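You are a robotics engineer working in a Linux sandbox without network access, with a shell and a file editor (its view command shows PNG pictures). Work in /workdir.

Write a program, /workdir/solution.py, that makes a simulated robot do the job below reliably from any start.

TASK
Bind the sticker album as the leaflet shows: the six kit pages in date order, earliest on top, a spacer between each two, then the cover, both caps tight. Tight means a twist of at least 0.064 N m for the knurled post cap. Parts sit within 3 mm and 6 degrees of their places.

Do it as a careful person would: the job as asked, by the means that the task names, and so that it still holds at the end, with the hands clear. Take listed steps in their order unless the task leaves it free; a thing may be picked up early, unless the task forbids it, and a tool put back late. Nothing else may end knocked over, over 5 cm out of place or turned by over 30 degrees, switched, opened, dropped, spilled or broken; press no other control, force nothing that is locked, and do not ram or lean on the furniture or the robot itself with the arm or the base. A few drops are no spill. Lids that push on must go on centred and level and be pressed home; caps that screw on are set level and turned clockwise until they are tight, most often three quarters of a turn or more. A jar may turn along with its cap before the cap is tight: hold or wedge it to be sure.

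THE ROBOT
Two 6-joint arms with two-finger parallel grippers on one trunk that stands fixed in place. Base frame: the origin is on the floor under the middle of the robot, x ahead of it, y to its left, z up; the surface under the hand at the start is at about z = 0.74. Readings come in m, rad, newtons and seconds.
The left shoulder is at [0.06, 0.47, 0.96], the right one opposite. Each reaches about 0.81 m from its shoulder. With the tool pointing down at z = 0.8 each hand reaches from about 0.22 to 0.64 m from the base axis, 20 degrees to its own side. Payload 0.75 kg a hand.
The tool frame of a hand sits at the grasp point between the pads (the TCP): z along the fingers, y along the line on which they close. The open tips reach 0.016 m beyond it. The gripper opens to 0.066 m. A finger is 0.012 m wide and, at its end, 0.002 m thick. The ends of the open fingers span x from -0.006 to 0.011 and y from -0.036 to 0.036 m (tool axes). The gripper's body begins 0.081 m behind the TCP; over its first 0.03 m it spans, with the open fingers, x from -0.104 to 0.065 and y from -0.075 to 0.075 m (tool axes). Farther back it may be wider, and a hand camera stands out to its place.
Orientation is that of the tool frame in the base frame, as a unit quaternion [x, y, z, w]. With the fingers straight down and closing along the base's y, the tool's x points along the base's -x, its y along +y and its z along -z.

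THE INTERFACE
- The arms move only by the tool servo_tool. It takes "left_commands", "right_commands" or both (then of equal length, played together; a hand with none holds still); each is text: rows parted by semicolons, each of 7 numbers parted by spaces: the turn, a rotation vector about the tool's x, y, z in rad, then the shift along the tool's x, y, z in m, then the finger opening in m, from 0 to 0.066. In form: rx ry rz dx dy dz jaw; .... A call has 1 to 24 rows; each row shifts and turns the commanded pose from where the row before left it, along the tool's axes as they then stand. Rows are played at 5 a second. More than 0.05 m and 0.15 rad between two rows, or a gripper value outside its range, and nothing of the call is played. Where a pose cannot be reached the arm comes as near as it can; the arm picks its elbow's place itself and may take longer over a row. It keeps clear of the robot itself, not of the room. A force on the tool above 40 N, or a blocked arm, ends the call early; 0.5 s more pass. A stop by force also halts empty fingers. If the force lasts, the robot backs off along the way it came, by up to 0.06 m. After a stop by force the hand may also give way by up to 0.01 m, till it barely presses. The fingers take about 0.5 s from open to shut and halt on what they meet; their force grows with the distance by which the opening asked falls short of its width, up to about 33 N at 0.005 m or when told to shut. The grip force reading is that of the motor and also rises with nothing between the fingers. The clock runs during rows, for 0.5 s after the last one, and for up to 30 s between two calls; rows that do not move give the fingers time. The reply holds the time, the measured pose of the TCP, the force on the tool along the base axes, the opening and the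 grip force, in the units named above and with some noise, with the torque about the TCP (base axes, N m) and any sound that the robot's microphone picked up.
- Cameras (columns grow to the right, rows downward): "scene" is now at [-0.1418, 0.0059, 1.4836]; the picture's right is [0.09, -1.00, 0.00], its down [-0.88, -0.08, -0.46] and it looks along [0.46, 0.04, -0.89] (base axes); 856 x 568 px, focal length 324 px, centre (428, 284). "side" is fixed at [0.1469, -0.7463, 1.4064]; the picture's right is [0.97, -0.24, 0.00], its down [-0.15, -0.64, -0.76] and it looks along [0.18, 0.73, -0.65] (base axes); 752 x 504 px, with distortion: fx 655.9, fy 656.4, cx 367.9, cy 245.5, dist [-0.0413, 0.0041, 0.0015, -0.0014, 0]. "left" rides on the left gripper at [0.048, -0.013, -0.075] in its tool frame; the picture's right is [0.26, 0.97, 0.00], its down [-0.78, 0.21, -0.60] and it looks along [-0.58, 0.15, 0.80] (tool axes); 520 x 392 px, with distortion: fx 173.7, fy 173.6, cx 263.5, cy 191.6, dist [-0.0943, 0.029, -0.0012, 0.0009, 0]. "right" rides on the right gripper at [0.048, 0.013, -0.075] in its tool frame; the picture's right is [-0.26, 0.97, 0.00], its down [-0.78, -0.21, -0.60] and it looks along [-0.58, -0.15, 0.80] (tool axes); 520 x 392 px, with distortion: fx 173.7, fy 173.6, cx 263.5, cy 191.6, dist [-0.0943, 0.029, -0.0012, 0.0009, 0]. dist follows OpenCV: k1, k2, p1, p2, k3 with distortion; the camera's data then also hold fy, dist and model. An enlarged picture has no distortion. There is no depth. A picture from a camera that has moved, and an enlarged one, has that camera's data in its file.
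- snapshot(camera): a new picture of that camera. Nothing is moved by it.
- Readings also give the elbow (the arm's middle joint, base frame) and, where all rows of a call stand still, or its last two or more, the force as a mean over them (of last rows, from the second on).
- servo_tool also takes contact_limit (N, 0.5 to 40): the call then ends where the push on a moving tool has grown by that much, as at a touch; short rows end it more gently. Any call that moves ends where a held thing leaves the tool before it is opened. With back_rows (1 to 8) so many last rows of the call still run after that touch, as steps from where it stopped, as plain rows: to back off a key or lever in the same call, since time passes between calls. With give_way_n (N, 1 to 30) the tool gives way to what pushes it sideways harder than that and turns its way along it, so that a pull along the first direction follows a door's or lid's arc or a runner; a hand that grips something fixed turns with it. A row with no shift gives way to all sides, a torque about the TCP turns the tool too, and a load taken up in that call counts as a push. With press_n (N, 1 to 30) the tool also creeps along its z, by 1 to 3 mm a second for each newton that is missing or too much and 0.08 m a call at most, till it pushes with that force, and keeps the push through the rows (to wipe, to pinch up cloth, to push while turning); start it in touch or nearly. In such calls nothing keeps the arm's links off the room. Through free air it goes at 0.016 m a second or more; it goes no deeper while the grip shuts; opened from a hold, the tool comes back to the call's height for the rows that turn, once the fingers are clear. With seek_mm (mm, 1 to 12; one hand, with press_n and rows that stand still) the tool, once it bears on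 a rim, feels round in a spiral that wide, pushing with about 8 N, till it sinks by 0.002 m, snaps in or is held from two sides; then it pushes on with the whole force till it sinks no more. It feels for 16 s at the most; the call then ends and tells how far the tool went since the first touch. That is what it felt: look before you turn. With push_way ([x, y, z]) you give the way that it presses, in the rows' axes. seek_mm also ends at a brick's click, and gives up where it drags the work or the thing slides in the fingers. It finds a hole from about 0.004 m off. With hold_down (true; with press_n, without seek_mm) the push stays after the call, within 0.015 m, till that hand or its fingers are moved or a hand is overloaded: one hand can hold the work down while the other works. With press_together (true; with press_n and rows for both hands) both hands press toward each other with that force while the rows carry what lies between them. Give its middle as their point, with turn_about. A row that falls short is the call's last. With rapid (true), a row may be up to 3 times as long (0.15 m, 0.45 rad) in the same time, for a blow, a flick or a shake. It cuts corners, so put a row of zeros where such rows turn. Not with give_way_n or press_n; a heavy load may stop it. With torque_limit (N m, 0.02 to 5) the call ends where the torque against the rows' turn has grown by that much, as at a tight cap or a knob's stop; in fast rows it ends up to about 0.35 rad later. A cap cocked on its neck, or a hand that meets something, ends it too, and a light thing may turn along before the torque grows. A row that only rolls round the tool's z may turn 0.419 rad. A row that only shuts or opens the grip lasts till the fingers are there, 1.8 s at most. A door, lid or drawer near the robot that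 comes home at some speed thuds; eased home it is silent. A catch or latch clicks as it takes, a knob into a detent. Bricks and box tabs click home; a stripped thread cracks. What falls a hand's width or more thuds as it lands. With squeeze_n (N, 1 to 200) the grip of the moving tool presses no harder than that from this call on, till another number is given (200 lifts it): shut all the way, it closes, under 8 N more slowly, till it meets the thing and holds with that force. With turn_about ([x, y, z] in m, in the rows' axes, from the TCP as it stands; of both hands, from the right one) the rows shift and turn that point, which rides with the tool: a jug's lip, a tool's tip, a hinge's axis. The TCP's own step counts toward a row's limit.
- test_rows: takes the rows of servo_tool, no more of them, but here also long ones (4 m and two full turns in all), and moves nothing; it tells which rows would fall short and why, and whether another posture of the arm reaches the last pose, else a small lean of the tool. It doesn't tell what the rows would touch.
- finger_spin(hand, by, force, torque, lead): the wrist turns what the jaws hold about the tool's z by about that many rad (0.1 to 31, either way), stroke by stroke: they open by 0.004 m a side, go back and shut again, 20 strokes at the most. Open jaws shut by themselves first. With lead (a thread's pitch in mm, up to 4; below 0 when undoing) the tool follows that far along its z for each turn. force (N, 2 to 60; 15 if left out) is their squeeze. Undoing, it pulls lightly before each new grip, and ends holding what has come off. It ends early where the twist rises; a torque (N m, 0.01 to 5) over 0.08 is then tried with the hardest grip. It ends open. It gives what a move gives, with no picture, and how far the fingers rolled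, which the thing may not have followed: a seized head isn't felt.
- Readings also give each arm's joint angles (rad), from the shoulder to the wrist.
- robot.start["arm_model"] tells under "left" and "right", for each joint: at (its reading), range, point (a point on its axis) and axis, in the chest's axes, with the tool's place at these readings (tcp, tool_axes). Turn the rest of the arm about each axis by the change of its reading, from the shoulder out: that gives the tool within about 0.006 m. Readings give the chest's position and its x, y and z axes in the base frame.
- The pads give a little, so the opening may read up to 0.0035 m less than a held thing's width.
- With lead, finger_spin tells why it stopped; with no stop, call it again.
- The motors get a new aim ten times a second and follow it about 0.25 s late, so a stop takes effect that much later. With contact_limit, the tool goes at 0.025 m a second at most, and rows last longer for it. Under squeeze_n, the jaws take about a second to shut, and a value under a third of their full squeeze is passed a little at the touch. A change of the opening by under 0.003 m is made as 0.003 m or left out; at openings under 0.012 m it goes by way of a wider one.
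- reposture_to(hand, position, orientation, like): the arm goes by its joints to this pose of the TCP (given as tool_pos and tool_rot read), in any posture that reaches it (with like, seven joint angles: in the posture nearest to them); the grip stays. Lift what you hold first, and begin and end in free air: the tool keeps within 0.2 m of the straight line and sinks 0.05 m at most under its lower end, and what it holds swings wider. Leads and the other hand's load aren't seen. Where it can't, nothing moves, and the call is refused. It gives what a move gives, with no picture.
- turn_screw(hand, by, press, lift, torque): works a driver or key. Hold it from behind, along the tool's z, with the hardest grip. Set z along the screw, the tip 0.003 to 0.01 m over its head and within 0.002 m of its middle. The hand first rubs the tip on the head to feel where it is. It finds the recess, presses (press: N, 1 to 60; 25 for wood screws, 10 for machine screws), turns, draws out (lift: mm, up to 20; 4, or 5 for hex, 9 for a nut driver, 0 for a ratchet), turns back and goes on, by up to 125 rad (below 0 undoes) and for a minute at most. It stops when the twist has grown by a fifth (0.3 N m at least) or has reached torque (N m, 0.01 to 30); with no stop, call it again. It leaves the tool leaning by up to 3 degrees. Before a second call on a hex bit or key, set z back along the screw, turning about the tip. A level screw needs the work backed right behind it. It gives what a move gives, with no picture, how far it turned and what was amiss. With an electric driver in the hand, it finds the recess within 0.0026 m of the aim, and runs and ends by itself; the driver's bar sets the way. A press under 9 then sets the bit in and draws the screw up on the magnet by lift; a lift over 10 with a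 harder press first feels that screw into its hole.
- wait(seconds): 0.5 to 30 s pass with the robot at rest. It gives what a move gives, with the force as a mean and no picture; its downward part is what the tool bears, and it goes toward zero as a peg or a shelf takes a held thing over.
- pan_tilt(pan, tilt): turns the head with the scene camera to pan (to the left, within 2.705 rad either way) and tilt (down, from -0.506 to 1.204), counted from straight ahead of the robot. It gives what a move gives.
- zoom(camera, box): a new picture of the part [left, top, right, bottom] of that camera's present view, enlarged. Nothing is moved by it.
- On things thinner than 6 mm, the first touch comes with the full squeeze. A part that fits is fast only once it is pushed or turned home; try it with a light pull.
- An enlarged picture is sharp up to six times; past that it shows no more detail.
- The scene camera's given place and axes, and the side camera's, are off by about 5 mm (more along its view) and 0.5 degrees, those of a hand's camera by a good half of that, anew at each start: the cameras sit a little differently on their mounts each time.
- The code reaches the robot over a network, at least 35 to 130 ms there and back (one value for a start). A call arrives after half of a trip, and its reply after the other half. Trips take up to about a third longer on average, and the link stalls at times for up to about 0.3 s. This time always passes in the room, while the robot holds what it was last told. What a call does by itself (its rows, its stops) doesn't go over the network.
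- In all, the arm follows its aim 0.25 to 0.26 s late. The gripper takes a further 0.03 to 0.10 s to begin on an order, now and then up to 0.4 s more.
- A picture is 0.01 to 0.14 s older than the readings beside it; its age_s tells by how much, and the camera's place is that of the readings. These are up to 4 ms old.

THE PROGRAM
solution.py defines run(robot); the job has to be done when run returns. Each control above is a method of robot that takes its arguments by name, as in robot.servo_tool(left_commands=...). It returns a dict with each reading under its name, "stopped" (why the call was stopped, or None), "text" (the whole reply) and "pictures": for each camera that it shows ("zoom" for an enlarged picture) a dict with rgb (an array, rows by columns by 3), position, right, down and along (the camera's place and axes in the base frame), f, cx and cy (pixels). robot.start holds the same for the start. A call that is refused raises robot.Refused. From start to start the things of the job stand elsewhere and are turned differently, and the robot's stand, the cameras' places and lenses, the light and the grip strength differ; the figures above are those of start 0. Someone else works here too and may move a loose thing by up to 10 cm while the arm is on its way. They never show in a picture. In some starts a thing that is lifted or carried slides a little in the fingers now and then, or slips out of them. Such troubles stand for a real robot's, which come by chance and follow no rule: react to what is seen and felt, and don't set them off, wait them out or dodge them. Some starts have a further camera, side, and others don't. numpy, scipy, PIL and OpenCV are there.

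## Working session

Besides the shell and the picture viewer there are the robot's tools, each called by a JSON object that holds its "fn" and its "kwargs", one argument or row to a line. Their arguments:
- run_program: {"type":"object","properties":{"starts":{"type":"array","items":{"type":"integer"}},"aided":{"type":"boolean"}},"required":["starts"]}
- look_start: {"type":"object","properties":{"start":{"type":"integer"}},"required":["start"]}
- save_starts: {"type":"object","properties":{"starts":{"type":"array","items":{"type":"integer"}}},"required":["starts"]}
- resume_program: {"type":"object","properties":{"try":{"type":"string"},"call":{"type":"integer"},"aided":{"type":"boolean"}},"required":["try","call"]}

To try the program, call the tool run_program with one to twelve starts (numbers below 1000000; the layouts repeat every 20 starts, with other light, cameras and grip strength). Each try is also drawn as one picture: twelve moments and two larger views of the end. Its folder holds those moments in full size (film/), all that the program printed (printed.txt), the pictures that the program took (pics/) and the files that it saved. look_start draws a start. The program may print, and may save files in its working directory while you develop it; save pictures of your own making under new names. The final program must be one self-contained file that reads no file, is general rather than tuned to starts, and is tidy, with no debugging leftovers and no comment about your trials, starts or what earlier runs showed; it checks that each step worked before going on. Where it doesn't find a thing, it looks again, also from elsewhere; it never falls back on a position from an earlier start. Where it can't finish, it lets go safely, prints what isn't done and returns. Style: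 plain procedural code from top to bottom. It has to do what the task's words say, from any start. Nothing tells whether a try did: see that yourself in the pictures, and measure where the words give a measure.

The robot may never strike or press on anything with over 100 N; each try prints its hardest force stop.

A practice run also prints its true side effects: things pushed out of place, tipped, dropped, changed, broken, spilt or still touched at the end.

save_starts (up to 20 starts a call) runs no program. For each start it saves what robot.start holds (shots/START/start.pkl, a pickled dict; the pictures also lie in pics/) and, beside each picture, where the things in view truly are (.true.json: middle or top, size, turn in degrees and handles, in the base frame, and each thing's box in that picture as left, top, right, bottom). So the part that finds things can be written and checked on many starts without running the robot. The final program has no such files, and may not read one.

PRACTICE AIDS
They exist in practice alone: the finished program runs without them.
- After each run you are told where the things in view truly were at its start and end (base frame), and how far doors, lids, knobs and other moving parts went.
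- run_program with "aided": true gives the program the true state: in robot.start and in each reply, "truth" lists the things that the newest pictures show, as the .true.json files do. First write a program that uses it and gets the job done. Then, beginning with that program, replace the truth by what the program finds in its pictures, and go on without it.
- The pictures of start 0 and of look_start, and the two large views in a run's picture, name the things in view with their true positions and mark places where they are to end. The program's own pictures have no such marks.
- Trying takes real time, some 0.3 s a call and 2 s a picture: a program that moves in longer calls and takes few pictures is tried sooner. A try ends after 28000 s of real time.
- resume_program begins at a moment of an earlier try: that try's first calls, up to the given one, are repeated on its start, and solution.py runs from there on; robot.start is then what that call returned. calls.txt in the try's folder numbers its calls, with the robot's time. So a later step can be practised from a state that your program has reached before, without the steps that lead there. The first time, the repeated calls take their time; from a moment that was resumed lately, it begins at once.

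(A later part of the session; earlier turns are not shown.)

```bash
cd /workdir && cat dev/c_arm.py dev/d_look.py
```

```text
# ---------------------------------------------------------------- the arms
# An arm is steered by its "tips" frame: the tool's axes, at the middle between the fingertips.

JOINTS = [0, 1, 3, 4, 5, 6]
OPEN = 0.066
DOWN = np.diag([-1.0, 1.0, -1.0])
DEAD_BAND = np.array([2.5, 19.0, 8.0, 4.5, 4.5, 4.5]) * 1e-3      # half of each joint's friction lag, rad
SAG = np.array([0.0, 19.0, 8.0, 0.0, 0.0, 0.0]) * 1e-3            # the joint's mean offset from its aim
STIFFNESS = np.array([250.0, 250.0, 250.0, 28.0, 28.0, 28.0])     # N m per rad
WRIST_REACH = 0.597
LOCAL_ERROR = np.array([0.5 * MM] * 3 + [0.12 * DEG] * 3)


def make_arm(start, name):
    model = start["arm_model"][name]
    chest = np.array(start["chest position"])
    axes = np.array(model["axis"])[JOINTS]
    arm = {"name": name, "at": np.array(model["at"])[JOINTS], "range": np.array(model["range"])[JOINTS],
           "axes": axes / np.linalg.norm(axes, axis=1)[:, None], "points": np.array(model["point"])[JOINTS] + chest,
           "home": pose(chest + model["tcp"], Rotation.from_matrix(np.transpose(model["tool_axes"])).as_matrix()),
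           "way": np.zeros(6), "lag": np.array([SAG + DEAD_BAND, SAG - DEAD_BAND]), "jaw": OPEN, "held": None, "tips": pose((0.003, 0, 0.016)),
           "known": False, "parked": False}
    note_readings(arm, start)
    arm["aim"] = arm["read"]
    arm["mount"] = inv(arm["read"]) @ view_of(start["pictures"][name])["read"]
    # Errors of the readings: joint offsets, camera mount, stand, and a rest that changes from place to place.
    arm["error"] = np.zeros(24)
    arm["doubt"] = np.diag(np.r_[[0.01] * 3, 0.03, 0.02, 0.08, [0.003] * 3, [0.008] * 3,
                                 [0.012] * 3, [0.008] * 3, LOCAL_ERROR] ** 2)
    arm["last_look"] = arm["read"]
    return arm


def forward(arm, q):
    """Tool pose and Jacobian at joint angles q."""
    T, axes, points = np.eye(4), [], []
    for axis, point, turn in zip(arm["axes"], arm["points"], rot(arm["axes"] * (q - arm["at"])[:, None])):
        axes.append(T[:3, :3] @ axis)
        points.append(apply(T, point))
        T = T @ pose(point - turn @ point, turn)
    T = T @ arm["home"]
    return T, np.vstack([np.cross(axes, T[:3, 3] - np.array(points)).T, np.transpose(axes)])


def joints_for(arm, T, q):
    for _ in range(30):
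        now, J = forward(arm, q)
        miss = gap(T, now)
        if abs(miss).max() < 2e-6:
            break
        step = np.linalg.solve(J.T @ J + 1e-7 * np.eye(6), J.T @ miss)
        q = q + step * min(1.0, 0.3 / abs(step).max())
        q[2] = max(q[2], 0.1)
    return q


def note_readings(arm, reply):
    name = arm["name"]
    arm["read"] = pose(reply[name + "_tool_pos"], Rotation.from_quat(reply[name + "_tool_rot"]).as_matrix())
    arm["q"] = joints_for(arm, arm["read"], np.array(reply[name + "_joint angles"])[JOINTS])
    arm["width"] = reply[name + "_gripper_width"]
    arm["force"] = np.array(reply[name + "_contact_force"])
    arm["torque"] = np.array(reply[name + "_torque"])


def error_map(arm, q):
    """How the errors of the readings shift and turn the tool at joint angles q."""
    T, J = forward(arm, q)
    stand = np.eye(6)
    stand[:3, 3:] = np.cross(np.eye(3), T[:3, 3] - (0.45, 0.0, MAT_Z)).T
    return np.hstack([J, np.kron(np.eye(2), T[:3, :3]), stand, np.eye(6)])


def true_tool(arm):
    return nudged(arm["read"], error_map(arm, arm["q"]) @ arm["error"])


def tips_of(arm):
    return true_tool(arm) @ arm["tips"]


def camera_of(arm):
    return true_tool(arm) @ arm["mount"]


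def joints_at(arm, tips, q):
    """The joint readings at which the fingertips truly have this pose."""
    tool = tips @ inv(arm["tips"])
    for _ in range(2):
        q = joints_for(arm, nudged(tool, -error_map(arm, q) @ arm["error"]), q)
    return q


def learn_error(arm, tool, doubt):
    """Kalman update from a true tool pose that was seen with this covariance."""
    keep = np.ones(24)
    keep[18:] = np.exp(-np.linalg.norm(gap(arm["read"], arm["last_look"]) * [1, 1, 1, 0.2, 0.2, 0.2]) / 0.1 - 0.1)
    x = arm["error"] * keep
    P = arm["doubt"] * np.outer(keep, keep) + np.diag((1 - keep ** 2) * np.r_[np.zeros(18), LOCAL_ERROR] ** 2)
    A = error_map(arm, arm["q"])
    gain = P @ A.T @ np.linalg.inv(A @ P @ A.T + doubt)
    arm["error"] = x + gain @ (gap(tool, arm["read"]) - A @ x)
    arm["doubt"] = P - gain @ A @ P
    arm["last_look"], arm["known"] = arm["read"], True


def note_move(job, arm, aim, reply):
    """Take in the reply to a move. Gives the reason if the robot stopped early."""
    for each in job["arms"]:
        note_readings(each, reply)
    arm["aim"], arm["parked"] = aim, False
    if reply["stopped"]:
        print(arm["name"], "arm stopped:", reply["stopped"])
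        arm["aim"], arm["way"] = arm["read"], np.zeros(6)
    return reply["stopped"]


def send(job, arm, aims, **options):
    """Play commanded tool poses as rows. Gives the reason if the robot stopped early."""
    for first in range(0, len(aims), 24):
        batch = [arm["aim"], *aims[first:first + 24]]
        steps = [inv(a) @ b for a, b in zip(batch, batch[1:])]
        rows = "; ".join(" ".join("%.7f" % v for v in [*rotvec(step), *step[:3, 3], arm["jaw"]]) for step in steps)
        stop = note_move(job, arm, batch[-1], job["robot"].servo_tool(**{arm["name"] + "_commands": rows}, **options))
        if stop:
            return stop
    return None


def joint_aim(arm, q, before, push=(0, 0, 0)):
    """The aim that takes the joints from before to q: it leads by their friction lag and by what gives the tool this push (N)."""
    arm["way"] = np.clip(arm["way"] + (q - before) / 0.003, -1, 1)
    lag = (arm["lag"] * (1 + np.outer([-1, 1], arm["way"])) / 2).sum(0)
    return q - lag + push @ forward(arm, q)[1][:3] / STIFFNESS


def follow(job, arm, path, push=(0, 0, 0), grip_first=False):
    """Move through joint angles."""
    if any(q[2] < 0.25 or (q < arm["range"][:, 0]).any() or (q > arm["range"][:, 1] + 0.02).any() for q in path):
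        raise Setback("the %s arm does not reach there" % arm["name"])
    aims, last = [arm["aim"]] * grip_first, arm["aim"]
    for before, q in zip([arm["q"], *path], path):
        aim = forward(arm, joint_aim(arm, q, before, push))[0]
        whole = gap(aim, last)
        count = int(max(np.linalg.norm(whole[:3]) / 0.048, np.linalg.norm(whole[3:]) / 0.145)) + 1
        aims += [nudged(last, whole * (k + 1) / count) for k in range(count)]
        last = aim
    return send(job, arm, aims)


def step_to(job, arm, q):
    """Make a short move straight in the joints, which ends more exactly than rows do."""
    aim = joint_aim(arm, q, arm["q"])
    T = forward(arm, aim)[0]
    try:
        reply = job["robot"].reposture_to(hand=arm["name"], position=T[:3, 3].tolist(), like=np.insert(aim, 2, 0).tolist(),
                                          orientation=Rotation.from_matrix(T[:3, :3]).as_quat().tolist())
    except job["robot"].Refused as why:
        print("! refused", why)
        return send(job, arm, [nudged(arm["aim"], gap(T, arm["aim"]) * share) for share in (0.33, 0.66, 1)])
    return note_move(job, arm, T, reply) or note_move(job, arm, T, job["robot"].wait(seconds=0.5))


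def line(arm, waypoints, step):
    """Joint angles along straight lines from where the fingertips are through these poses."""
    path, here, q = [], tips_of(arm), arm["q"]
    for there in waypoints:
        whole = gap(there, here)
        count = int(max(np.linalg.norm(whole[:3]) / step, np.linalg.norm(whole[3:]) / 0.11)) + 1
        for k in range(count):
            q = joints_at(arm, nudged(here, whole * (k + 1) / count), q)
            path.append(q)
        here = there
    return path


def move(job, arm, *waypoints, step=0.03):
    return follow(job, arm, line(arm, waypoints, step))


def raised(T, height):
    return nudged(T, np.array([0, 0, height, 0, 0, 0]))


def at_height(T, z):
    return raised(T, z - T[2, 3])


def settle(job, arm, tips, trust=0.8):
    """Come down to a pose with every joint sliding, which ends far more exactly than a small step does.

    In backing off for this the shoulder goes first, so that the hand doesn't dip.
    """
    q = joints_at(arm, tips, arm["q"])
    sinking = q - joints_at(arm, raised(tips, 0.010), q)
    way = np.where(abs(sinking) > 0.002, np.sign(sinking), [1, 1, -1, 1, -1, 1])
    back = sinking + way * [0.010, 0.012, 0.014, 0.020, 0.020, 0.020]
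    climb = forward(arm, q)[1][2]
    back[1] -= max(0.011 + climb @ back, 0.0) / climb[1]
    lifted = arm["q"].copy()
    lifted[1] = min(lifted[1], q[1] - back[1])
    stop = follow(job, arm, [lifted, q - back, q - back]) or step_to(job, arm, q)
    if not stop:
        arm["lag"] = arm["lag"] + trust * np.clip(arm["q"] - q, -0.03, 0.03)
    return stop


def set_jaw(job, arm, opening, **options):
    arm["jaw"] = opening
    return send(job, arm, [arm["aim"]] * 2, **options)


def leaning(yaw, pitch):
    """Tool axes with the fingers closing across the heading yaw and the wrist leaning back from it."""
    return rot([0, 0, yaw]) @ rot([0, -pitch, 0]) @ DOWN


def park(job, arm):
    if not arm["parked"]:
        here = tips_of(arm)
        side = np.sign(arm["points"][0, 1])
        move(job, arm, at_height(here, max(here[2, 3], MAT_Z + 0.11)), pose((0.27, 0.5 * side, 0.97), DOWN), step=0.04)
        arm["parked"] = True


# ---------------------------------------------------------------- looking

def snapshot(job, camera):
    return view_of(job["robot"].snapshot(camera=camera)["pictures"][camera])


def zoom(job, camera, points):
    """An enlarged picture of these points, given in the camera's frame."""
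    wide = job["wide"][camera]
    height, width = wide["rgb"].shape[:2]
    pixels = np.clip(project(wide, np.asarray(points)), 0, (width - 1, height - 1))
    half = np.maximum(np.ptp(pixels, axis=0) / 2, (width / 14, height / 14))
    middle = np.clip((pixels.min(0) + pixels.max(0)) / 2, half, (width, height) - half)
    box = [int(v) for v in (*(middle - half), *(middle + half))]
    return view_of(job["robot"].zoom(camera=camera, box=box)["pictures"]["zoom"])


def corners(box, z=0.0):
    return np.array([[x, y, z] for x in box[:2] for y in box[2:4]])


def top_view(views, camera, frame, box, size):
    """The pictures redrawn as if seen from above, on the plane of frame; rows run along y, columns along x."""
    x, y = np.meshgrid(np.arange(box[0], box[1], size), np.arange(box[2], box[3], size))
    points = apply(inv(camera) @ frame, np.dstack([x, y, 0 * x]))
    total, count = np.zeros(x.shape + (3,), np.float32), np.zeros(x.shape + (1,), np.float32)
    for view in views:
        pixels = project(view, points)
        blur = 0.35 * np.linalg.norm(pixels[len(x) // 2, 1] - pixels[len(x) // 2, 0]) + 0.1
        shown = in_picture(view, pixels)[..., None]
        total += sample(cv2.GaussianBlur(view["rgb"], (0, 0), blur), pixels) * shown
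        count += shown
    return total / np.maximum(count, 1)


def fit_board(job, views, spread):
    """The board's pose in the scene camera's frame, or None."""
    T, _, _, fitted = fit_edges(views, EDGES["board"], inv(job["scene"]) @ job["board"], spread, (0.007, 0.004, 0.002, 0.0015))
    return T if fitted.sum() > 150 and fitted[EDGES["board"][:, 9] == WOOD_EDGE].mean() > 0.5 else None


def find_board(job):
    """Find the blue mat with the scene camera, and that camera's true pose over it."""
    robot = job["robot"]
    for pan, tilt in ((0.0, 0.92), (0.25, 0.8), (-0.25, 1.05)):
        robot.pan_tilt(pan=pan, tilt=tilt)
        view = job["wide"]["scene"] = snapshot(job, "scene")
        box, size = (0.15, 0.95, -0.7, 0.7), 0.002
        red, _, blue = np.moveaxis(top_view([view], view["read"], flat(0, 0, MAT_Z), box, size), 2, 0)
        mask = cv2.morphologyEx(((blue > 1.2 * red + 4) & (blue > 35)).astype(np.uint8), cv2.MORPH_OPEN, np.ones((3, 3)))
        outlines = cv2.findContours(mask, cv2.RETR_EXTERNAL, cv2.CHAIN_APPROX_SIMPLE)[0]
        if not outlines:
            continue
        rim = cv2.boxPoints(cv2.minAreaRect(max(outlines, key=cv2.contourArea))) * size + (box[0], box[2])
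        short = min(rim[1] - rim[0], rim[2] - rim[1], key=np.linalg.norm)
        yaw = np.arctan(short[1] / short[0])
        board = flat(*rim.mean(0), MAT_Z, yaw) @ flat(np.linalg.norm(short) / 2 - MAT_HALF[0], 0, 0)
        job["board"], job["scene"] = board, view["read"]
        views = board_pictures(job)
        T = fit_board(job, views, [0.01] * 3 + [0.7 * DEG] * 3)
        if T is not None:
            seen = view["read"] @ T
            job["board"] = flat(seen[0, 3], seen[1, 3], MAT_Z, yaw_of(seen))
            job["scene"] = job["board"] @ inv(T)
            job["back"] = job["board"] @ flat(*JIG_ON_MAT, 0)
            job["marks"] = [moved_edges(job["board"], EDGES["board"])]
            return views
    raise Unfinished("the board was not found")


SURVEY_BOX = (-0.21, 0.23, -0.46, 0.46)


def board_pictures(job):
    x0, x1, y0, y1 = SURVEY_BOX
    return [zoom(job, "scene", apply(inv(job["scene"]) @ job["board"], corners(half)))
            for half in ((x0, x1, y0, 0.01), (x0, x1, -0.01, y1))]


def matches(image, name, size, count):
    """The best places (score, x, y, yaw) of a part's pattern in a top view of SURVEY_BOX."""
    kind = kind_of(name)
    x0, x1, _, y1, _ = OUTLINE[kind]
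    middle = (x0 + x1) / 2
    radius = int(np.hypot((x1 - x0) / 2 + 6, y1 + 6) * MM / size) + 1
    u, v = np.meshgrid(*[np.arange(-radius, radius + 1) * size / MM] * 2)
    channels = slice(0, 3 if kind == "cover" else 1)
    features = colour_features(image)[..., channels]
    energy = (features ** 2).sum(2)
    best, best_yaw = np.full(image.shape[:2], -1.0), np.zeros(image.shape[:2])
    for yaw in np.arange(0, 180 if kind == "spacer" else 360, 4) * DEG:
        x, y = middle + u * np.cos(yaw) + v * np.sin(yaw), v * np.cos(yaw) - u * np.sin(yaw)
        mask = inside(OUTLINE[kind], x, y, 5 if kind == "spacer" else 0).astype(np.float32)
        colour = paint(name, x, y)
        pattern = colour_features(np.where(np.isnan(colour), np.float32(MAT), colour))[..., channels]
        pattern = (pattern - pattern[mask > 0].mean(0)) * mask[..., None]
        product, spread = 0, cv2.filter2D(energy, -1, mask)
        for k in range(pattern.shape[2]):
            product = product + cv2.filter2D(features[..., k], -1, pattern[..., k])
            spread -= cv2.filter2D(features[..., k], -1, mask) ** 2 / mask.sum()
        score = product / np.sqrt((pattern ** 2).sum() * (np.maximum(spread, 0) + 200 * mask.sum()))
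        best_yaw[score > best] = yaw
        best = np.maximum(best, score)
    places = []
    for _ in range(count):
        row, column = np.unravel_index(best.argmax(), best.shape)
        yaw = wrap(best_yaw[row, column])
        centre = flat(SURVEY_BOX[0] + column * size, SURVEY_BOX[2] + row * size, 0, yaw)
        places.append((best[row, column], centre @ flat(-middle * MM, 0, 0)))
        cv2.circle(best, (int(column), int(row)), int(0.014 / size), -1, -1)
    return places


def fit_flat_part(views, camera, kind, T, spread, reaches=(0.004, 0.002, 0.001)):
    """Refine a part's pose T. Gives the pose, how many of its edges fitted, and their share of those in view."""
    centre = flat(EDGES[kind][:, 0].mean(), 0, 0)
    seen, _, shown, fitted = fit_edges(views, moved_edges(inv(centre), EDGES[kind]), inv(camera) @ T @ centre, spread, reaches)
    return camera @ seen @ inv(centre), fitted.sum(), fitted.sum() / max(shown.sum(), 1)


def frame_colour(views, camera, T):
    """A page's colour between its white panels, as a share of their white."""
    border = [[x, y, 4] for x in (-14.5, -43.8, -78.4, -112.5, -149) for y in range(-20, 21, 5)]
    white = [[x, y, 4] for x in (-49, -74, -83, -108, -117, -142) for y in range(-16, 17, 4)]
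    found = []
    for points in (border, white):
        pixels = [project(view, apply(inv(camera) @ T, np.array(points) * MM)) for view in views]
        found.append(np.median(np.vstack([sample(view["rgb"], p[:, None])[in_picture(view, p), 0]
                                          for view, p in zip(views, pixels)]), axis=0))
    return found[0] / found[1]


def hue_and_value(share):
    return np.r_[(share - share.mean()) / np.linalg.norm(share - share.mean()), share.max()]


def over_posts(job, T):
    """A pose seen by the scene camera, slid along the line of sight to the posts' line, in the back cover's frame."""
    ray = inv(job["back"])[:3, :3] @ (T[:3, 3] - job["scene"][:3, 3])
    local = inv(job["back"]) @ T
    return nudged(local, np.r_[-ray * local[0, 3] / ray[0], 0, 0, 0])


def on_posts(job, T):
    local = over_posts(job, T)
    return abs(local[1, 3]) < 0.004 and -0.002 < local[2, 3] < POST_TOP and abs(local[1, 0]) < 0.08


def centre_of(name, T):
    return apply(T, (sum(OUTLINE[kind_of(name)][:2]) / 2 * MM, 0, 0))


def covered(job, points, margin, things):
    """Which points lie over or under one of the things, each a (name, pose)."""
    result = np.zeros(points.shape[:-1], bool)
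    for name, T in things:
        local = apply(inv(T), points) / MM
        result |= inside(OUTLINE[kind_of(name)], local[..., 0], local[..., 1], margin / MM)
    return result


def levelled(job, views, name, T):
    """Depth is what the scene camera sees worst: put a part that lies level onto its riser or onto the mat."""
    middle = centre_of(name, T)
    on_riser = not job["risers"] or any(np.linalg.norm(centre_of(*riser)[:2] - middle[:2]) < 0.012 for riser in job["risers"])
    z = MAT_Z + RISER * on_riser
    if tilt_of(T) > 2 * DEG or abs(middle[2] - z) > 0.0055:
        return T
    ray = middle - job["scene"][:3, 3]
    guess = flat(*(T[:3, 3] + ray * (z - middle[2]) / ray[2])[:2], z, yaw_of(T))
    return fit_flat_part(views, job["scene"], kind_of(name), guess, [0.004, 0.004, 1e-5, 1e-4, 1e-4, 0.05], (0.002, 0.001))[0]


def find_flat_parts(job, views):
    """Poses of the pages, the cover and the spacers that lie about, by kind."""
    camera, size = job["scene"], 0.002
    image = top_view(views, camera, raised(job["board"], 0.010), SURVEY_BOX, size)
    found = {"page": [], "cover": [], "spacer": []}
    for name, count in (("red", 20), ("cover", 3), ("spacer", 12)):
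        kind = kind_of(name)
        tries = []
        for score, place in matches(image, name, size, count):
            if score > 0.45 and centre_of(name, place)[0] < LEAFLET_X - 0.015:
                guess = raised(job["board"] @ place, RISER - 0.001)
                turned = guess @ flat(2 * EDGES[kind][:, 0].mean(), 0, 0, np.pi)
                for T in (guess, turned) if kind == "page" else (guess,):
                    T, _, share = fit_flat_part(views, camera, kind, T, [0.004, 0.004, 0.004, 0.02, 0.02, 0.05])
                    tries.append((share + 0.2 * score, share, T))
        for _, share, T in sorted(tries, key=lambda t: -t[0]):
            apart = [np.linalg.norm(centre_of(name, T) - centre_of(name, U)) for U in found[kind]]
            if share > 0.5 and min(apart, default=1) > (0.015 if kind == "spacer" else 0.04):
                found[kind].append(T)
    return {kind: [levelled(job, views, kind, T) for T in poses if not on_posts(job, T)] for kind, poses in found.items()}


def find_caps(job, views, others):
    """Rough places of the brass caps that stand about."""
    size, frame = 0.001, raised(job["board"], CAP_HEIGHT / 2)
    red, green, blue = np.moveaxis(top_view(views, job["scene"], frame, SURVEY_BOX, size), 2, 0)
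    x, y = np.meshgrid(np.arange(*SURVEY_BOX[:2], size), np.arange(*SURVEY_BOX[2:], size))
    points = apply(frame, np.dstack([x, y, 0 * x]))
    behind = hidden(points.reshape(-1, 3), job["scene"][:3, 3], [(kind_of(name), T) for name, T in job["bound"].items()])
    free = ~covered(job, points, 0.006, others) & ~behind.reshape(x.shape) & (x < LEAFLET_X)
    brass = (blue < 0.55 * green) & (green > 0.62 * red) & (green < red) & (red > 30) & free
    shape = cv2.getStructuringElement(cv2.MORPH_ELLIPSE, (21, 17)).astype(np.float32)
    ring = np.pad(shape, 6) / shape.sum() * 1.4 - 0.4 / shape.sum()
    score = cv2.filter2D(brass.astype(np.float32), -1, ring)
    caps = []
    while score.max() > 0.35 and len(caps) < 2:
        row, column = np.unravel_index(score.argmax(), score.shape)
        print("cap score", score.max())
        caps.append(job["board"] @ flat(x[row, column], y[row, column], 0))
        cv2.circle(score, (int(column), int(row)), 14, 0, -1)
    return caps


def survey(job, views=None):
    """Find all loose parts with the scene camera."""
    if views is None:
        for arm in job["arms"]:
            park(job, arm)
        views = board_pictures(job)
        T = fit_board(job, views, [0.003, 0.003, 1e-5, 1e-5, 1e-5, 0.5 * DEG])
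        if T is not None:
            job["scene"] = job["board"] @ inv(T)
    loose = find_flat_parts(job, views)
    parts = {"cover": T for T in loose["cover"][:1]}
    parts.update({"spacer %d" % k: T for k, T in enumerate(loose["spacer"])})
    names = [name for name in PAGES if name not in job["bound"]]
    if loose["page"] and names:
        cost = [[np.linalg.norm(hue_and_value(frame_colour(views, job["scene"], T))
                                - hue_and_value(np.divide(PAGES[name][1], WHITE))) ** 2 for name in names] for T in loose["page"]]
        parts.update({names[n]: loose["page"][p] for p, n in zip(*linear_sum_assignment(cost)) if cost[p][n] < 0.4})
    job["risers"] = job["risers"] or list(parts.items())
    caps = find_caps(job, views, [("back", job["back"]), *parts.items()])
    job["parts"] = {**parts, **{"cap %d" % k: T for k, T in enumerate(caps)}}
    for n, T in job["parts"].items():
        L = inv(job["board"]) @ T
        print("   ", n, (L[:3, 3] / MM).round(1), (rotvec(L) / DEG).round(1), end=";")
    print()
```

```bash
cd /workdir && cat dev/e_hand.py dev/f_plan.py
```

```text
# ---------------------------------------------------------------- the hand cameras

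def finger_edges(width):
    """The outline of both fingertips in the tips frame: end, far inner edge and near outer edge."""
    rows = []
    for side in (-1, 1):
        near, far = (np.array([x, side * width / 2 / MM, 0]) for x in (5.07, -5.07))
        for start, way, into in ((near, far - near, (0, 0, -1)), (far, 14 * np.array([-0.351, side * 0.098, -1]), (1, 0, 0)),
                                 (near + (0, side * 1.6, 0), 8 * np.array([0.197, side * 0.448, -1]), (-1, 0, 0))):
            rows += [np.r_[(start + way * share) * MM, way * 0.1 * MM, into, WOOD_EDGE] for share in (0.25, 0.5, 0.75)]
    return np.array(rows)


def find_fingertips(job, arm):
    """Measure where the fingertips lie before the hand's camera, whose mount is known only roughly."""
    for opening in (0.045, 0.030, 0.056):
        set_jaw(job, arm, opening)
        edges = finger_edges(arm["width"])
        guess = inv(arm["mount"]) @ arm["tips"]
        view = zoom(job, arm["name"], apply(guess, corners((-0.022, 0.016, -0.012 - opening / 2, 0.012 + opening / 2), -0.004)))
        fits = [fit_edges([view], edges, guess @ flat(x, y, 0), [0.004] * 3 + [0.3 * DEG] * 3, (0.004, 0.002, 0.001), guess)
                for x in (0, -0.003, 0.003) for y in (0, -0.003, 0.003)]
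        T, _, _, fitted = max(fits, key=lambda fit: fit[3].sum())
        print(arm["name"], "tips", fitted.sum(), (arm["mount"] @ T)[:3, 3] / MM, rotvec(arm["mount"] @ T) / DEG)
        if fitted.mean() > 0.75:
            arm["tips"] = arm["mount"] @ T
            return
    raise Unfinished("the %s fingertips were not seen" % arm["name"])


def lying(job):
    """(name, pose) of all that lies on the board."""
    return [("back", job["back"]), *job["bound"].items(), *job["parts"].items()]


def board_colours(job):
    """Points scattered over the board and round it, and the colours that they should have."""
    spots = np.random.default_rng(0).uniform((-0.19, -0.39, 0), (0.19, 0.39, 0), (14000, 3))
    on_mat = (abs(spots[:, :2]) < MAT_HALF).all(1)
    points, colours = apply(job["board"], spots), np.where(on_mat[:, None], MAT, WOOD).astype(np.float32)
    for name, T in lying(job):
        local = apply(inv(T), points) / MM
        colour = paint(name, local[:, 0], local[:, 1])
        painted = ~np.isnan(colour[:, 0])
        colours[painted], points[painted, 2] = colour[painted], T[2, 3] + OUTLINE[kind_of(name)][4] * MM
    return points, colours


def colour_guess(job, view, camera, pivot, blockers):
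    """The pivot's rough pose in the camera's frame, from the colours of all that lies on the board."""
    points, colours = board_colours(job)
    near = np.random.default_rng(1).random(len(points)) < (0.15 / np.linalg.norm(points - camera[:3, 3], axis=1)) ** 2
    use = near & in_picture(view, project(view, apply(inv(camera), points)), -20) & ~hidden(points, camera[:3, 3], blockers)
    return search_colours(view, apply(inv(pivot), points[use][:1500]), colours[use][:1500], inv(camera) @ pivot,
                          np.array([0.007] * 3 + [3 * DEG] * 3))[0]


def look(job, arm):
    """Take a picture with the hand's camera and learn from the board in it where the hand truly is.

    Gives whether the board was made out, by edges that run both ways.
    """
    view = job["wide"][arm["name"]] = snapshot(job, arm["name"])
    arm["read"] = view["read"] @ inv(arm["mount"])
    camera = camera_of(arm)
    pivot = pose(tips_of(arm)[:3, 3])
    blockers = [(kind_of(name), T) for name, T in lying(job)]
    if arm["held"]:
        blockers.append((kind_of(arm["held"]), tips_of(arm) @ arm["grip"]))
    edges = np.vstack(job["marks"] + [moved_edges(T, EDGES[kind_of(name)]) for name, T in job["parts"].items()
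                                      if abs(T[2, 3] - MAT_Z - RISER) < 1e-4])
    edges = moved_edges(inv(pivot), edges[~hidden(edges[:, :3], camera[:3, 3], blockers)])
    edges = edges[in_picture(view, project(view, apply(inv(camera) @ pivot, edges[:, :3])), -40)]
    across = abs(edges[:, 6]) > abs(edges[:, 7])
    A = error_map(arm, arm["q"])[:3]
    unsure = np.sqrt(np.trace(A @ arm["doubt"] @ A.T)) > 0.002
    expected = inv(camera) @ pivot
    guess = expected if arm["known"] else colour_guess(job, view, camera, pivot, blockers)
    best, best_score, best_share = None, 0, 0
    for number, (x, y) in enumerate(sorted([(x, y) for x in (0, -0.006, 0.006) for y in (0, -0.006, 0.006)], key=np.linalg.norm)):
        T, doubt, shown, fitted = fit_edges([view], edges, guess @ flat(x, y, 0), [0.005] * 3 + [2 * DEG] * 3, (0.004, 0.002, 0.0012), guess)
        share = min((fitted & way).sum() / ((shown & way).sum() + 6) for way in (across, ~across))
        score = share + 2 * fitted.sum() / (shown.sum() + 12) - (not unsure) * np.linalg.norm(gap(T, guess)[:3]) / 0.04
        if score > best_score:
            best, best_score, best_share = (pivot @ inv(T) @ inv(arm["mount"]), doubt), score, share
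            note = (number, [(int((shown & way).sum()), int((fitted & way).sum())) for way in (across, ~across)])
        if best_share > (0.6 if unsure else 0.45):
            break
    if best:
        print("  look", arm["name"], "%.2f" % best_share, unsure, number, note, "moved", (gap(best[0] @ arm["tips"], tips_of(arm)) / ([MM] * 3 + [DEG] * 3)).round(1),
              "sd", (np.sqrt(np.diag(best[1])) / ([MM] * 3 + [DEG] * 3)).round(2))
    if best_share > 0.3:
        learn_error(arm, best[0], 4 * best[1] + np.diag([0.1 * MM] * 3 + [0.03 * DEG] * 3) ** 2)
    return best_share > 0.3


def fit_near(views, camera, name, T, spread, pivot=0.0):
    """Pose of a part that lies or is held about at T, seen from close by, and the share of its edges that fit.

    The spread is that of shifts along the part's axes and of turns about the point at x = pivot.
    """
    kind, offset = kind_of(name), flat(pivot, 0, 0)
    guess = inv(camera) @ T @ offset
    if kind in ("spacer", "cap"):
        edges, reaches, views = EDGES["shaded spacer" if kind == "spacer" else kind], (0.0012, 0.0008, 0.0005), views[-1:]
        upward = np.cross(inv(guess)[:3, 3], (0, 1, 0))
        variant = np.array([0, 1.7 * MM, 0, 0, 0, 0] if spread[1] > MM else [0, 0, 0, 0, 1.7 * spread[4], 0])
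        starts = [guess @ pose(shift * upward / np.linalg.norm(upward) + way * variant[:3], way * variant[3:])
                  for shift in np.linspace(-0.005, 0.005, 9) for way in (0, -1, 1)]
    else:
        edges, reaches = EDGES[kind], (0.002, 0.001, 0.0007)
        x0, x1, y0, y1, top = OUTLINE[kind]
        spots = np.random.default_rng(0).uniform((x0, y0, top), (x1, y1, top), (1000, 3))
        colours = paint(name, spots[:, 0], spots[:, 1])
        painted = ~np.isnan(colours[:, 0])
        starts = [guess, search_colours(views[0], apply(inv(offset), spots[painted] * MM), colours[painted], guess, np.array(spread), 10)[0]]
    fits = [fit_edges(views, moved_edges(inv(offset), edges), start, spread, reaches, guess) for start in starts]
    U, _, shown, fitted = max(fits, key=lambda fit: fit[3].sum())
    return camera @ U @ inv(offset), fitted.sum() / max(shown.sum(), 0.4 * len(edges))

# ---------------------------------------------------------------- what each arm can reach

GRIPPER = np.array([[x, y, z] for x in np.linspace(-0.104, 0.065, 9) for y in np.linspace(-0.075, 0.075, 7)
                    for z in (-0.097, -0.127)] + [[x, 0, z] for x in (-0.04, 0.04) for z in (-0.16, -0.2, -0.24)])
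GRIP_PLACES = {"spacer": (0, -3), "page": (-70, -85, -100, -115), "cover": (-65, -80, -95, -110)}


def strain(job, arm, tips, exact=False):
    """For each of a stack of poses: zero if easy, growing toward the limits of reach and room, infinite beyond.

    An arm that is nearly stretched moves unevenly, which counts for more where the work has to be exact.
    """
    wrist = (tips @ inv(arm["tips"]) @ (0, 0, -0.1997, 1))[:, :3] - arm["error"][12:15] - arm["points"][1]
    distance = np.linalg.norm(wrist, axis=1)
    ahead = wrist * (1, 1, 0) / np.hypot(*wrist[:, :2].T)[:, None]
    forearm_slope = np.arccos(np.minimum(distance / 0.6058, 1)) - np.arcsin(wrist[:, 2] / distance)
    wrist_bend = np.arctan2(-tips[:, 2, 2], (tips[:, :3, 2] * ahead).sum(1)) - forearm_slope
    wrist_roll = abs(np.arctan2((tips[:, :3, 1] * ahead).sum(1), np.cross(ahead, tips[:, :3, 1])[:, 2]))
    points = GRIPPER @ np.swapaxes(tips[:, :3, :3], 1, 2) + tips[:, None, :3, 3]
    x, y, z = np.moveaxis(apply(inv(job["back"]), points), -1, 0)
    album = max([T[2, 3] - MAT_Z for T in job["bound"].values()], default=0)
    board = z - np.where(inside(OUTLINE["back"], x / MM, y / MM, 10), album, 0.006)
    platform = np.maximum(points[..., 0] - 0.18, points[..., 2] - 0.835)
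    leaflet = 0.87 * (0.066 + 0.565 * z - x)
    room = np.minimum(board, np.minimum(platform, leaflet)).min(1)
    cost = (np.maximum(distance - 0.56, 0) / 0.02) ** 2 + (np.maximum(0.03 - room, 0) / 0.015) ** 2
    cost += (np.maximum(28 * DEG - wrist_bend, 0) / (8 * DEG)) ** 2 + 0.25 * wrist_roll ** 2
    cost += (np.maximum(distance - (0.572 if exact else 0.584), 0) / (0.006 if exact else 0.003)) ** 2
    turned = (tips[:, 1, 1] < -0.1) | (wrist_roll > 158 * DEG)
    return np.where((distance < WRIST_REACH) & (room > 0.008) & (wrist_bend > 8 * DEG) & ~turned, cost, np.inf)


def cap_grip(pitch):
    """The fingertips' pose on a cap: the pads' middle on its axis, the tips clear of what it stands on."""
    return pose((0, 0, 0.0095 + 0.002 * np.sin(pitch)), leaning(0, pitch)) @ pose((0, 0, 0.0055))


def grips(name):
    """Ways to take a part: the fingertips' poses in its frame, and how awkward each is."""
    if kind_of(name) == "cap":
        pitches = np.arange(0, 49, 3)
        return np.array([cap_grip(pitch * DEG) for pitch in pitches]), (pitches / 20) ** 2
    places = GRIP_PLACES[kind_of(name)]
    choices = [(x, pitch) for x in places for pitch in range(0, 49, 3)]
    return (np.array([pose((x * MM, 0, 0), leaning(0, pitch * DEG)) for x, pitch in choices]),
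            np.array([((pitch - 10) / 15) ** 2 + ((x - places[0]) / (4 if places[0] == 0 else 30)) ** 2 for x, pitch in choices]))


def grip_strain(job, arm, T, poses, exact=False):
    return np.maximum(strain(job, arm, T @ poses, exact), strain(job, arm, raised(T, 0.035) @ poses, exact))


def floor_under(job, name, T, poses, margin=2):
    """For each grip on a part at T, the height of the highest thing on which the open fingers would come down."""
    side = OUTLINE[kind_of(name)][3]
    pads = np.array([[x, way * (side + y), 0] for x in (-10, -2, 6) for y in (1, 5, 9) for way in (-1, 1)]) * MM
    points = apply(T, poses[:, None, :3, 3] * (1, 0, 0) + pads)
    floor = np.full(len(poses), MAT_Z)
    for other, U in lying(job):
        if other != name:
            outline, local = OUTLINE[kind_of(other)], apply(inv(U), points)
            top = apply(U, local * (1, 1, 0) + (0, 0, outline[4] * MM))[..., 2]
            floor = np.maximum(floor, (top * inside(outline, local[..., 0] / MM, local[..., 1] / MM, margin)).max(1))
    return floor


def cramping(job, name, T, poses, margin=2):
    """For each grip: much if something is in the fingers' way, some if leaning fingertips can't get below a thin part."""
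    room = apply(T, poses[:, :3, 3] * (1, 0, 0))[:, 2] - floor_under(job, name, T, poses, margin)
    lean = np.maximum(np.arccos(-poses[:, 2, 2]) - 30 * DEG, 0) / (3 * DEG)
    return 40.0 * (room < -0.002) + lean ** 2 * (room < 0.003) * (kind_of(name) != "cap")


def faces(name, T):
    """The poses that stand for the same placing of a part."""
    if kind_of(name) == "cap":
        return [flat(*T[:3, 3], yaw * DEG) for yaw in sorted(range(-90, 91, 15), key=abs)]
    return sorted([T, T @ flat(0, 0, 0, np.pi)], key=lambda U: -U[0, 0]) if kind_of(name) == "spacer" else [T]


def resting_places(job, names):
    """Where such a part can wait for another grip: (cost, pose, the part that lies there now), on a riser or on the mat."""
    kind = kind_of(names[0])
    x0, x1, y0, y1, _ = OUTLINE[kind]
    outline = np.array([[x, y, 0] for x in np.linspace(x0, x1, 2 + (x1 - x0) // 10) for y in np.linspace(y0, y1, 7)]) * MM
    middle = flat(-(x0 + x1) / 2 * MM, 0, 0)
    spots = np.array([job["board"] @ flat(x, y, 0, yaw * DEG) @ middle for x in np.arange(-0.151, -0.04, 0.004)
                      for y in np.arange(-0.2, 0.2, 0.01) for yaw in (0, -20, 20, -45, 45, -80, 80, -90, 90)])
    others = [thing for thing in lying(job) if [thing[0]] != names]
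    points = outline @ np.swapaxes(spots[:, :3, :3], 1, 2) + spots[:, None, :3, 3]
    spots = spots[~(covered(job, points, 0.005, others + job["risers"]) | (points[..., 0] < 0.195)).any(1)]
    places = [(11, T, None) for T in spots[::1 + len(spots) // 300]]
    for first, T in job["risers"]:
        if kind_of(first) == kind:
            for yaw in range(-60, 61, 10) if kind == "spacer" else (0,):
                place = faces(first, T)[0] @ flat(0, 0, 0, yaw * DEG)
                there = [thing[0] for thing in others if covered(job, apply(place, outline), 0.005, [thing]).any()]
                if len(there) < 2:
                    places.append((7 + abs(yaw) / 40, place, (there or [None])[0]))
    return places


def plan_carry(job, names, goal):
    """Choose among these parts, the arms and the grips: (name, arm, its pose, grip, where to, whether that is the goal).

    A part that no arm can bring straight to its goal goes first to a place from which one can.
    """
    poses, awkward = grips(names[0])
    arms = job["arms"]
    starts = [(name, k, T, awkward + grip_strain(job, arm, T, poses) + cramping(job, name, T, poses) + 8 * arm["misses"]["take"])
              for name in names for T in faces(name, job["parts"][name]) for k, arm in enumerate(arms)]
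    goals = [min(faces(names[0], goal), key=lambda U: (awkward + grip_strain(job, arm, U, poses, True)).min()) for arm in arms]
    ends = [grip_strain(job, arm, U, poses, True) + 4 * arm["misses"]["thread"] for arm, U in zip(arms, goals)]
    options = [(cost + ends[k], name, k, T, goals[k]) for name, k, T, cost in starts]
    if min(option[0].min() for option in options) > 7 + 9 * (kind_of(names[0]) == "cap"):
        for detour, place, owner in resting_places(job, names):
            tight = cramping(job, owner or (names[0] if len(names) == 1 else kind_of(names[0])), place, poses, 6)
            there = [grip_strain(job, arm, place, poses) + tight for arm in arms]
            onward = detour + min((awkward + a + b).min() for a, b in zip(there, ends))
            options += [(onward + cost + there[k], name, k, T, place) for name, k, T, cost in starts if owner in (None, name)]
    cost, name, k, T, target = min(options, key=lambda option: option[0].min())
    if cost.min() == np.inf:
        raise Unfinished("the %s lies out of reach" % names[0])
    grip = poses[cost.argmin()]
    print("PLAN", name, arms[k]["name"], "cost %.1f" % cost.min(), "x %.0f pitch %.0f" % (grip[0, 3] / MM, np.arccos(-grip[2, 2]) / DEG),
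          "direct yaws %.0f %.0f d %.0f" % (yaw_of(T) / DEG, yaw_of(target) / DEG, 1000 * np.linalg.norm((at_height(target, MAT_Z + 0.036) @ grip @ inv(arms[k]["tips"]) @ (0, 0, -0.1997, 1))[:3] - arms[k]["error"][12:15] - arms[k]["points"][1])) if target is goals[k] else ((inv(job["board"]) @ target)[:3, 3].round(3), round(yaw_of(target) / DEG)))
    return name, arms[k], T, grip, target, target is goals[k]
```

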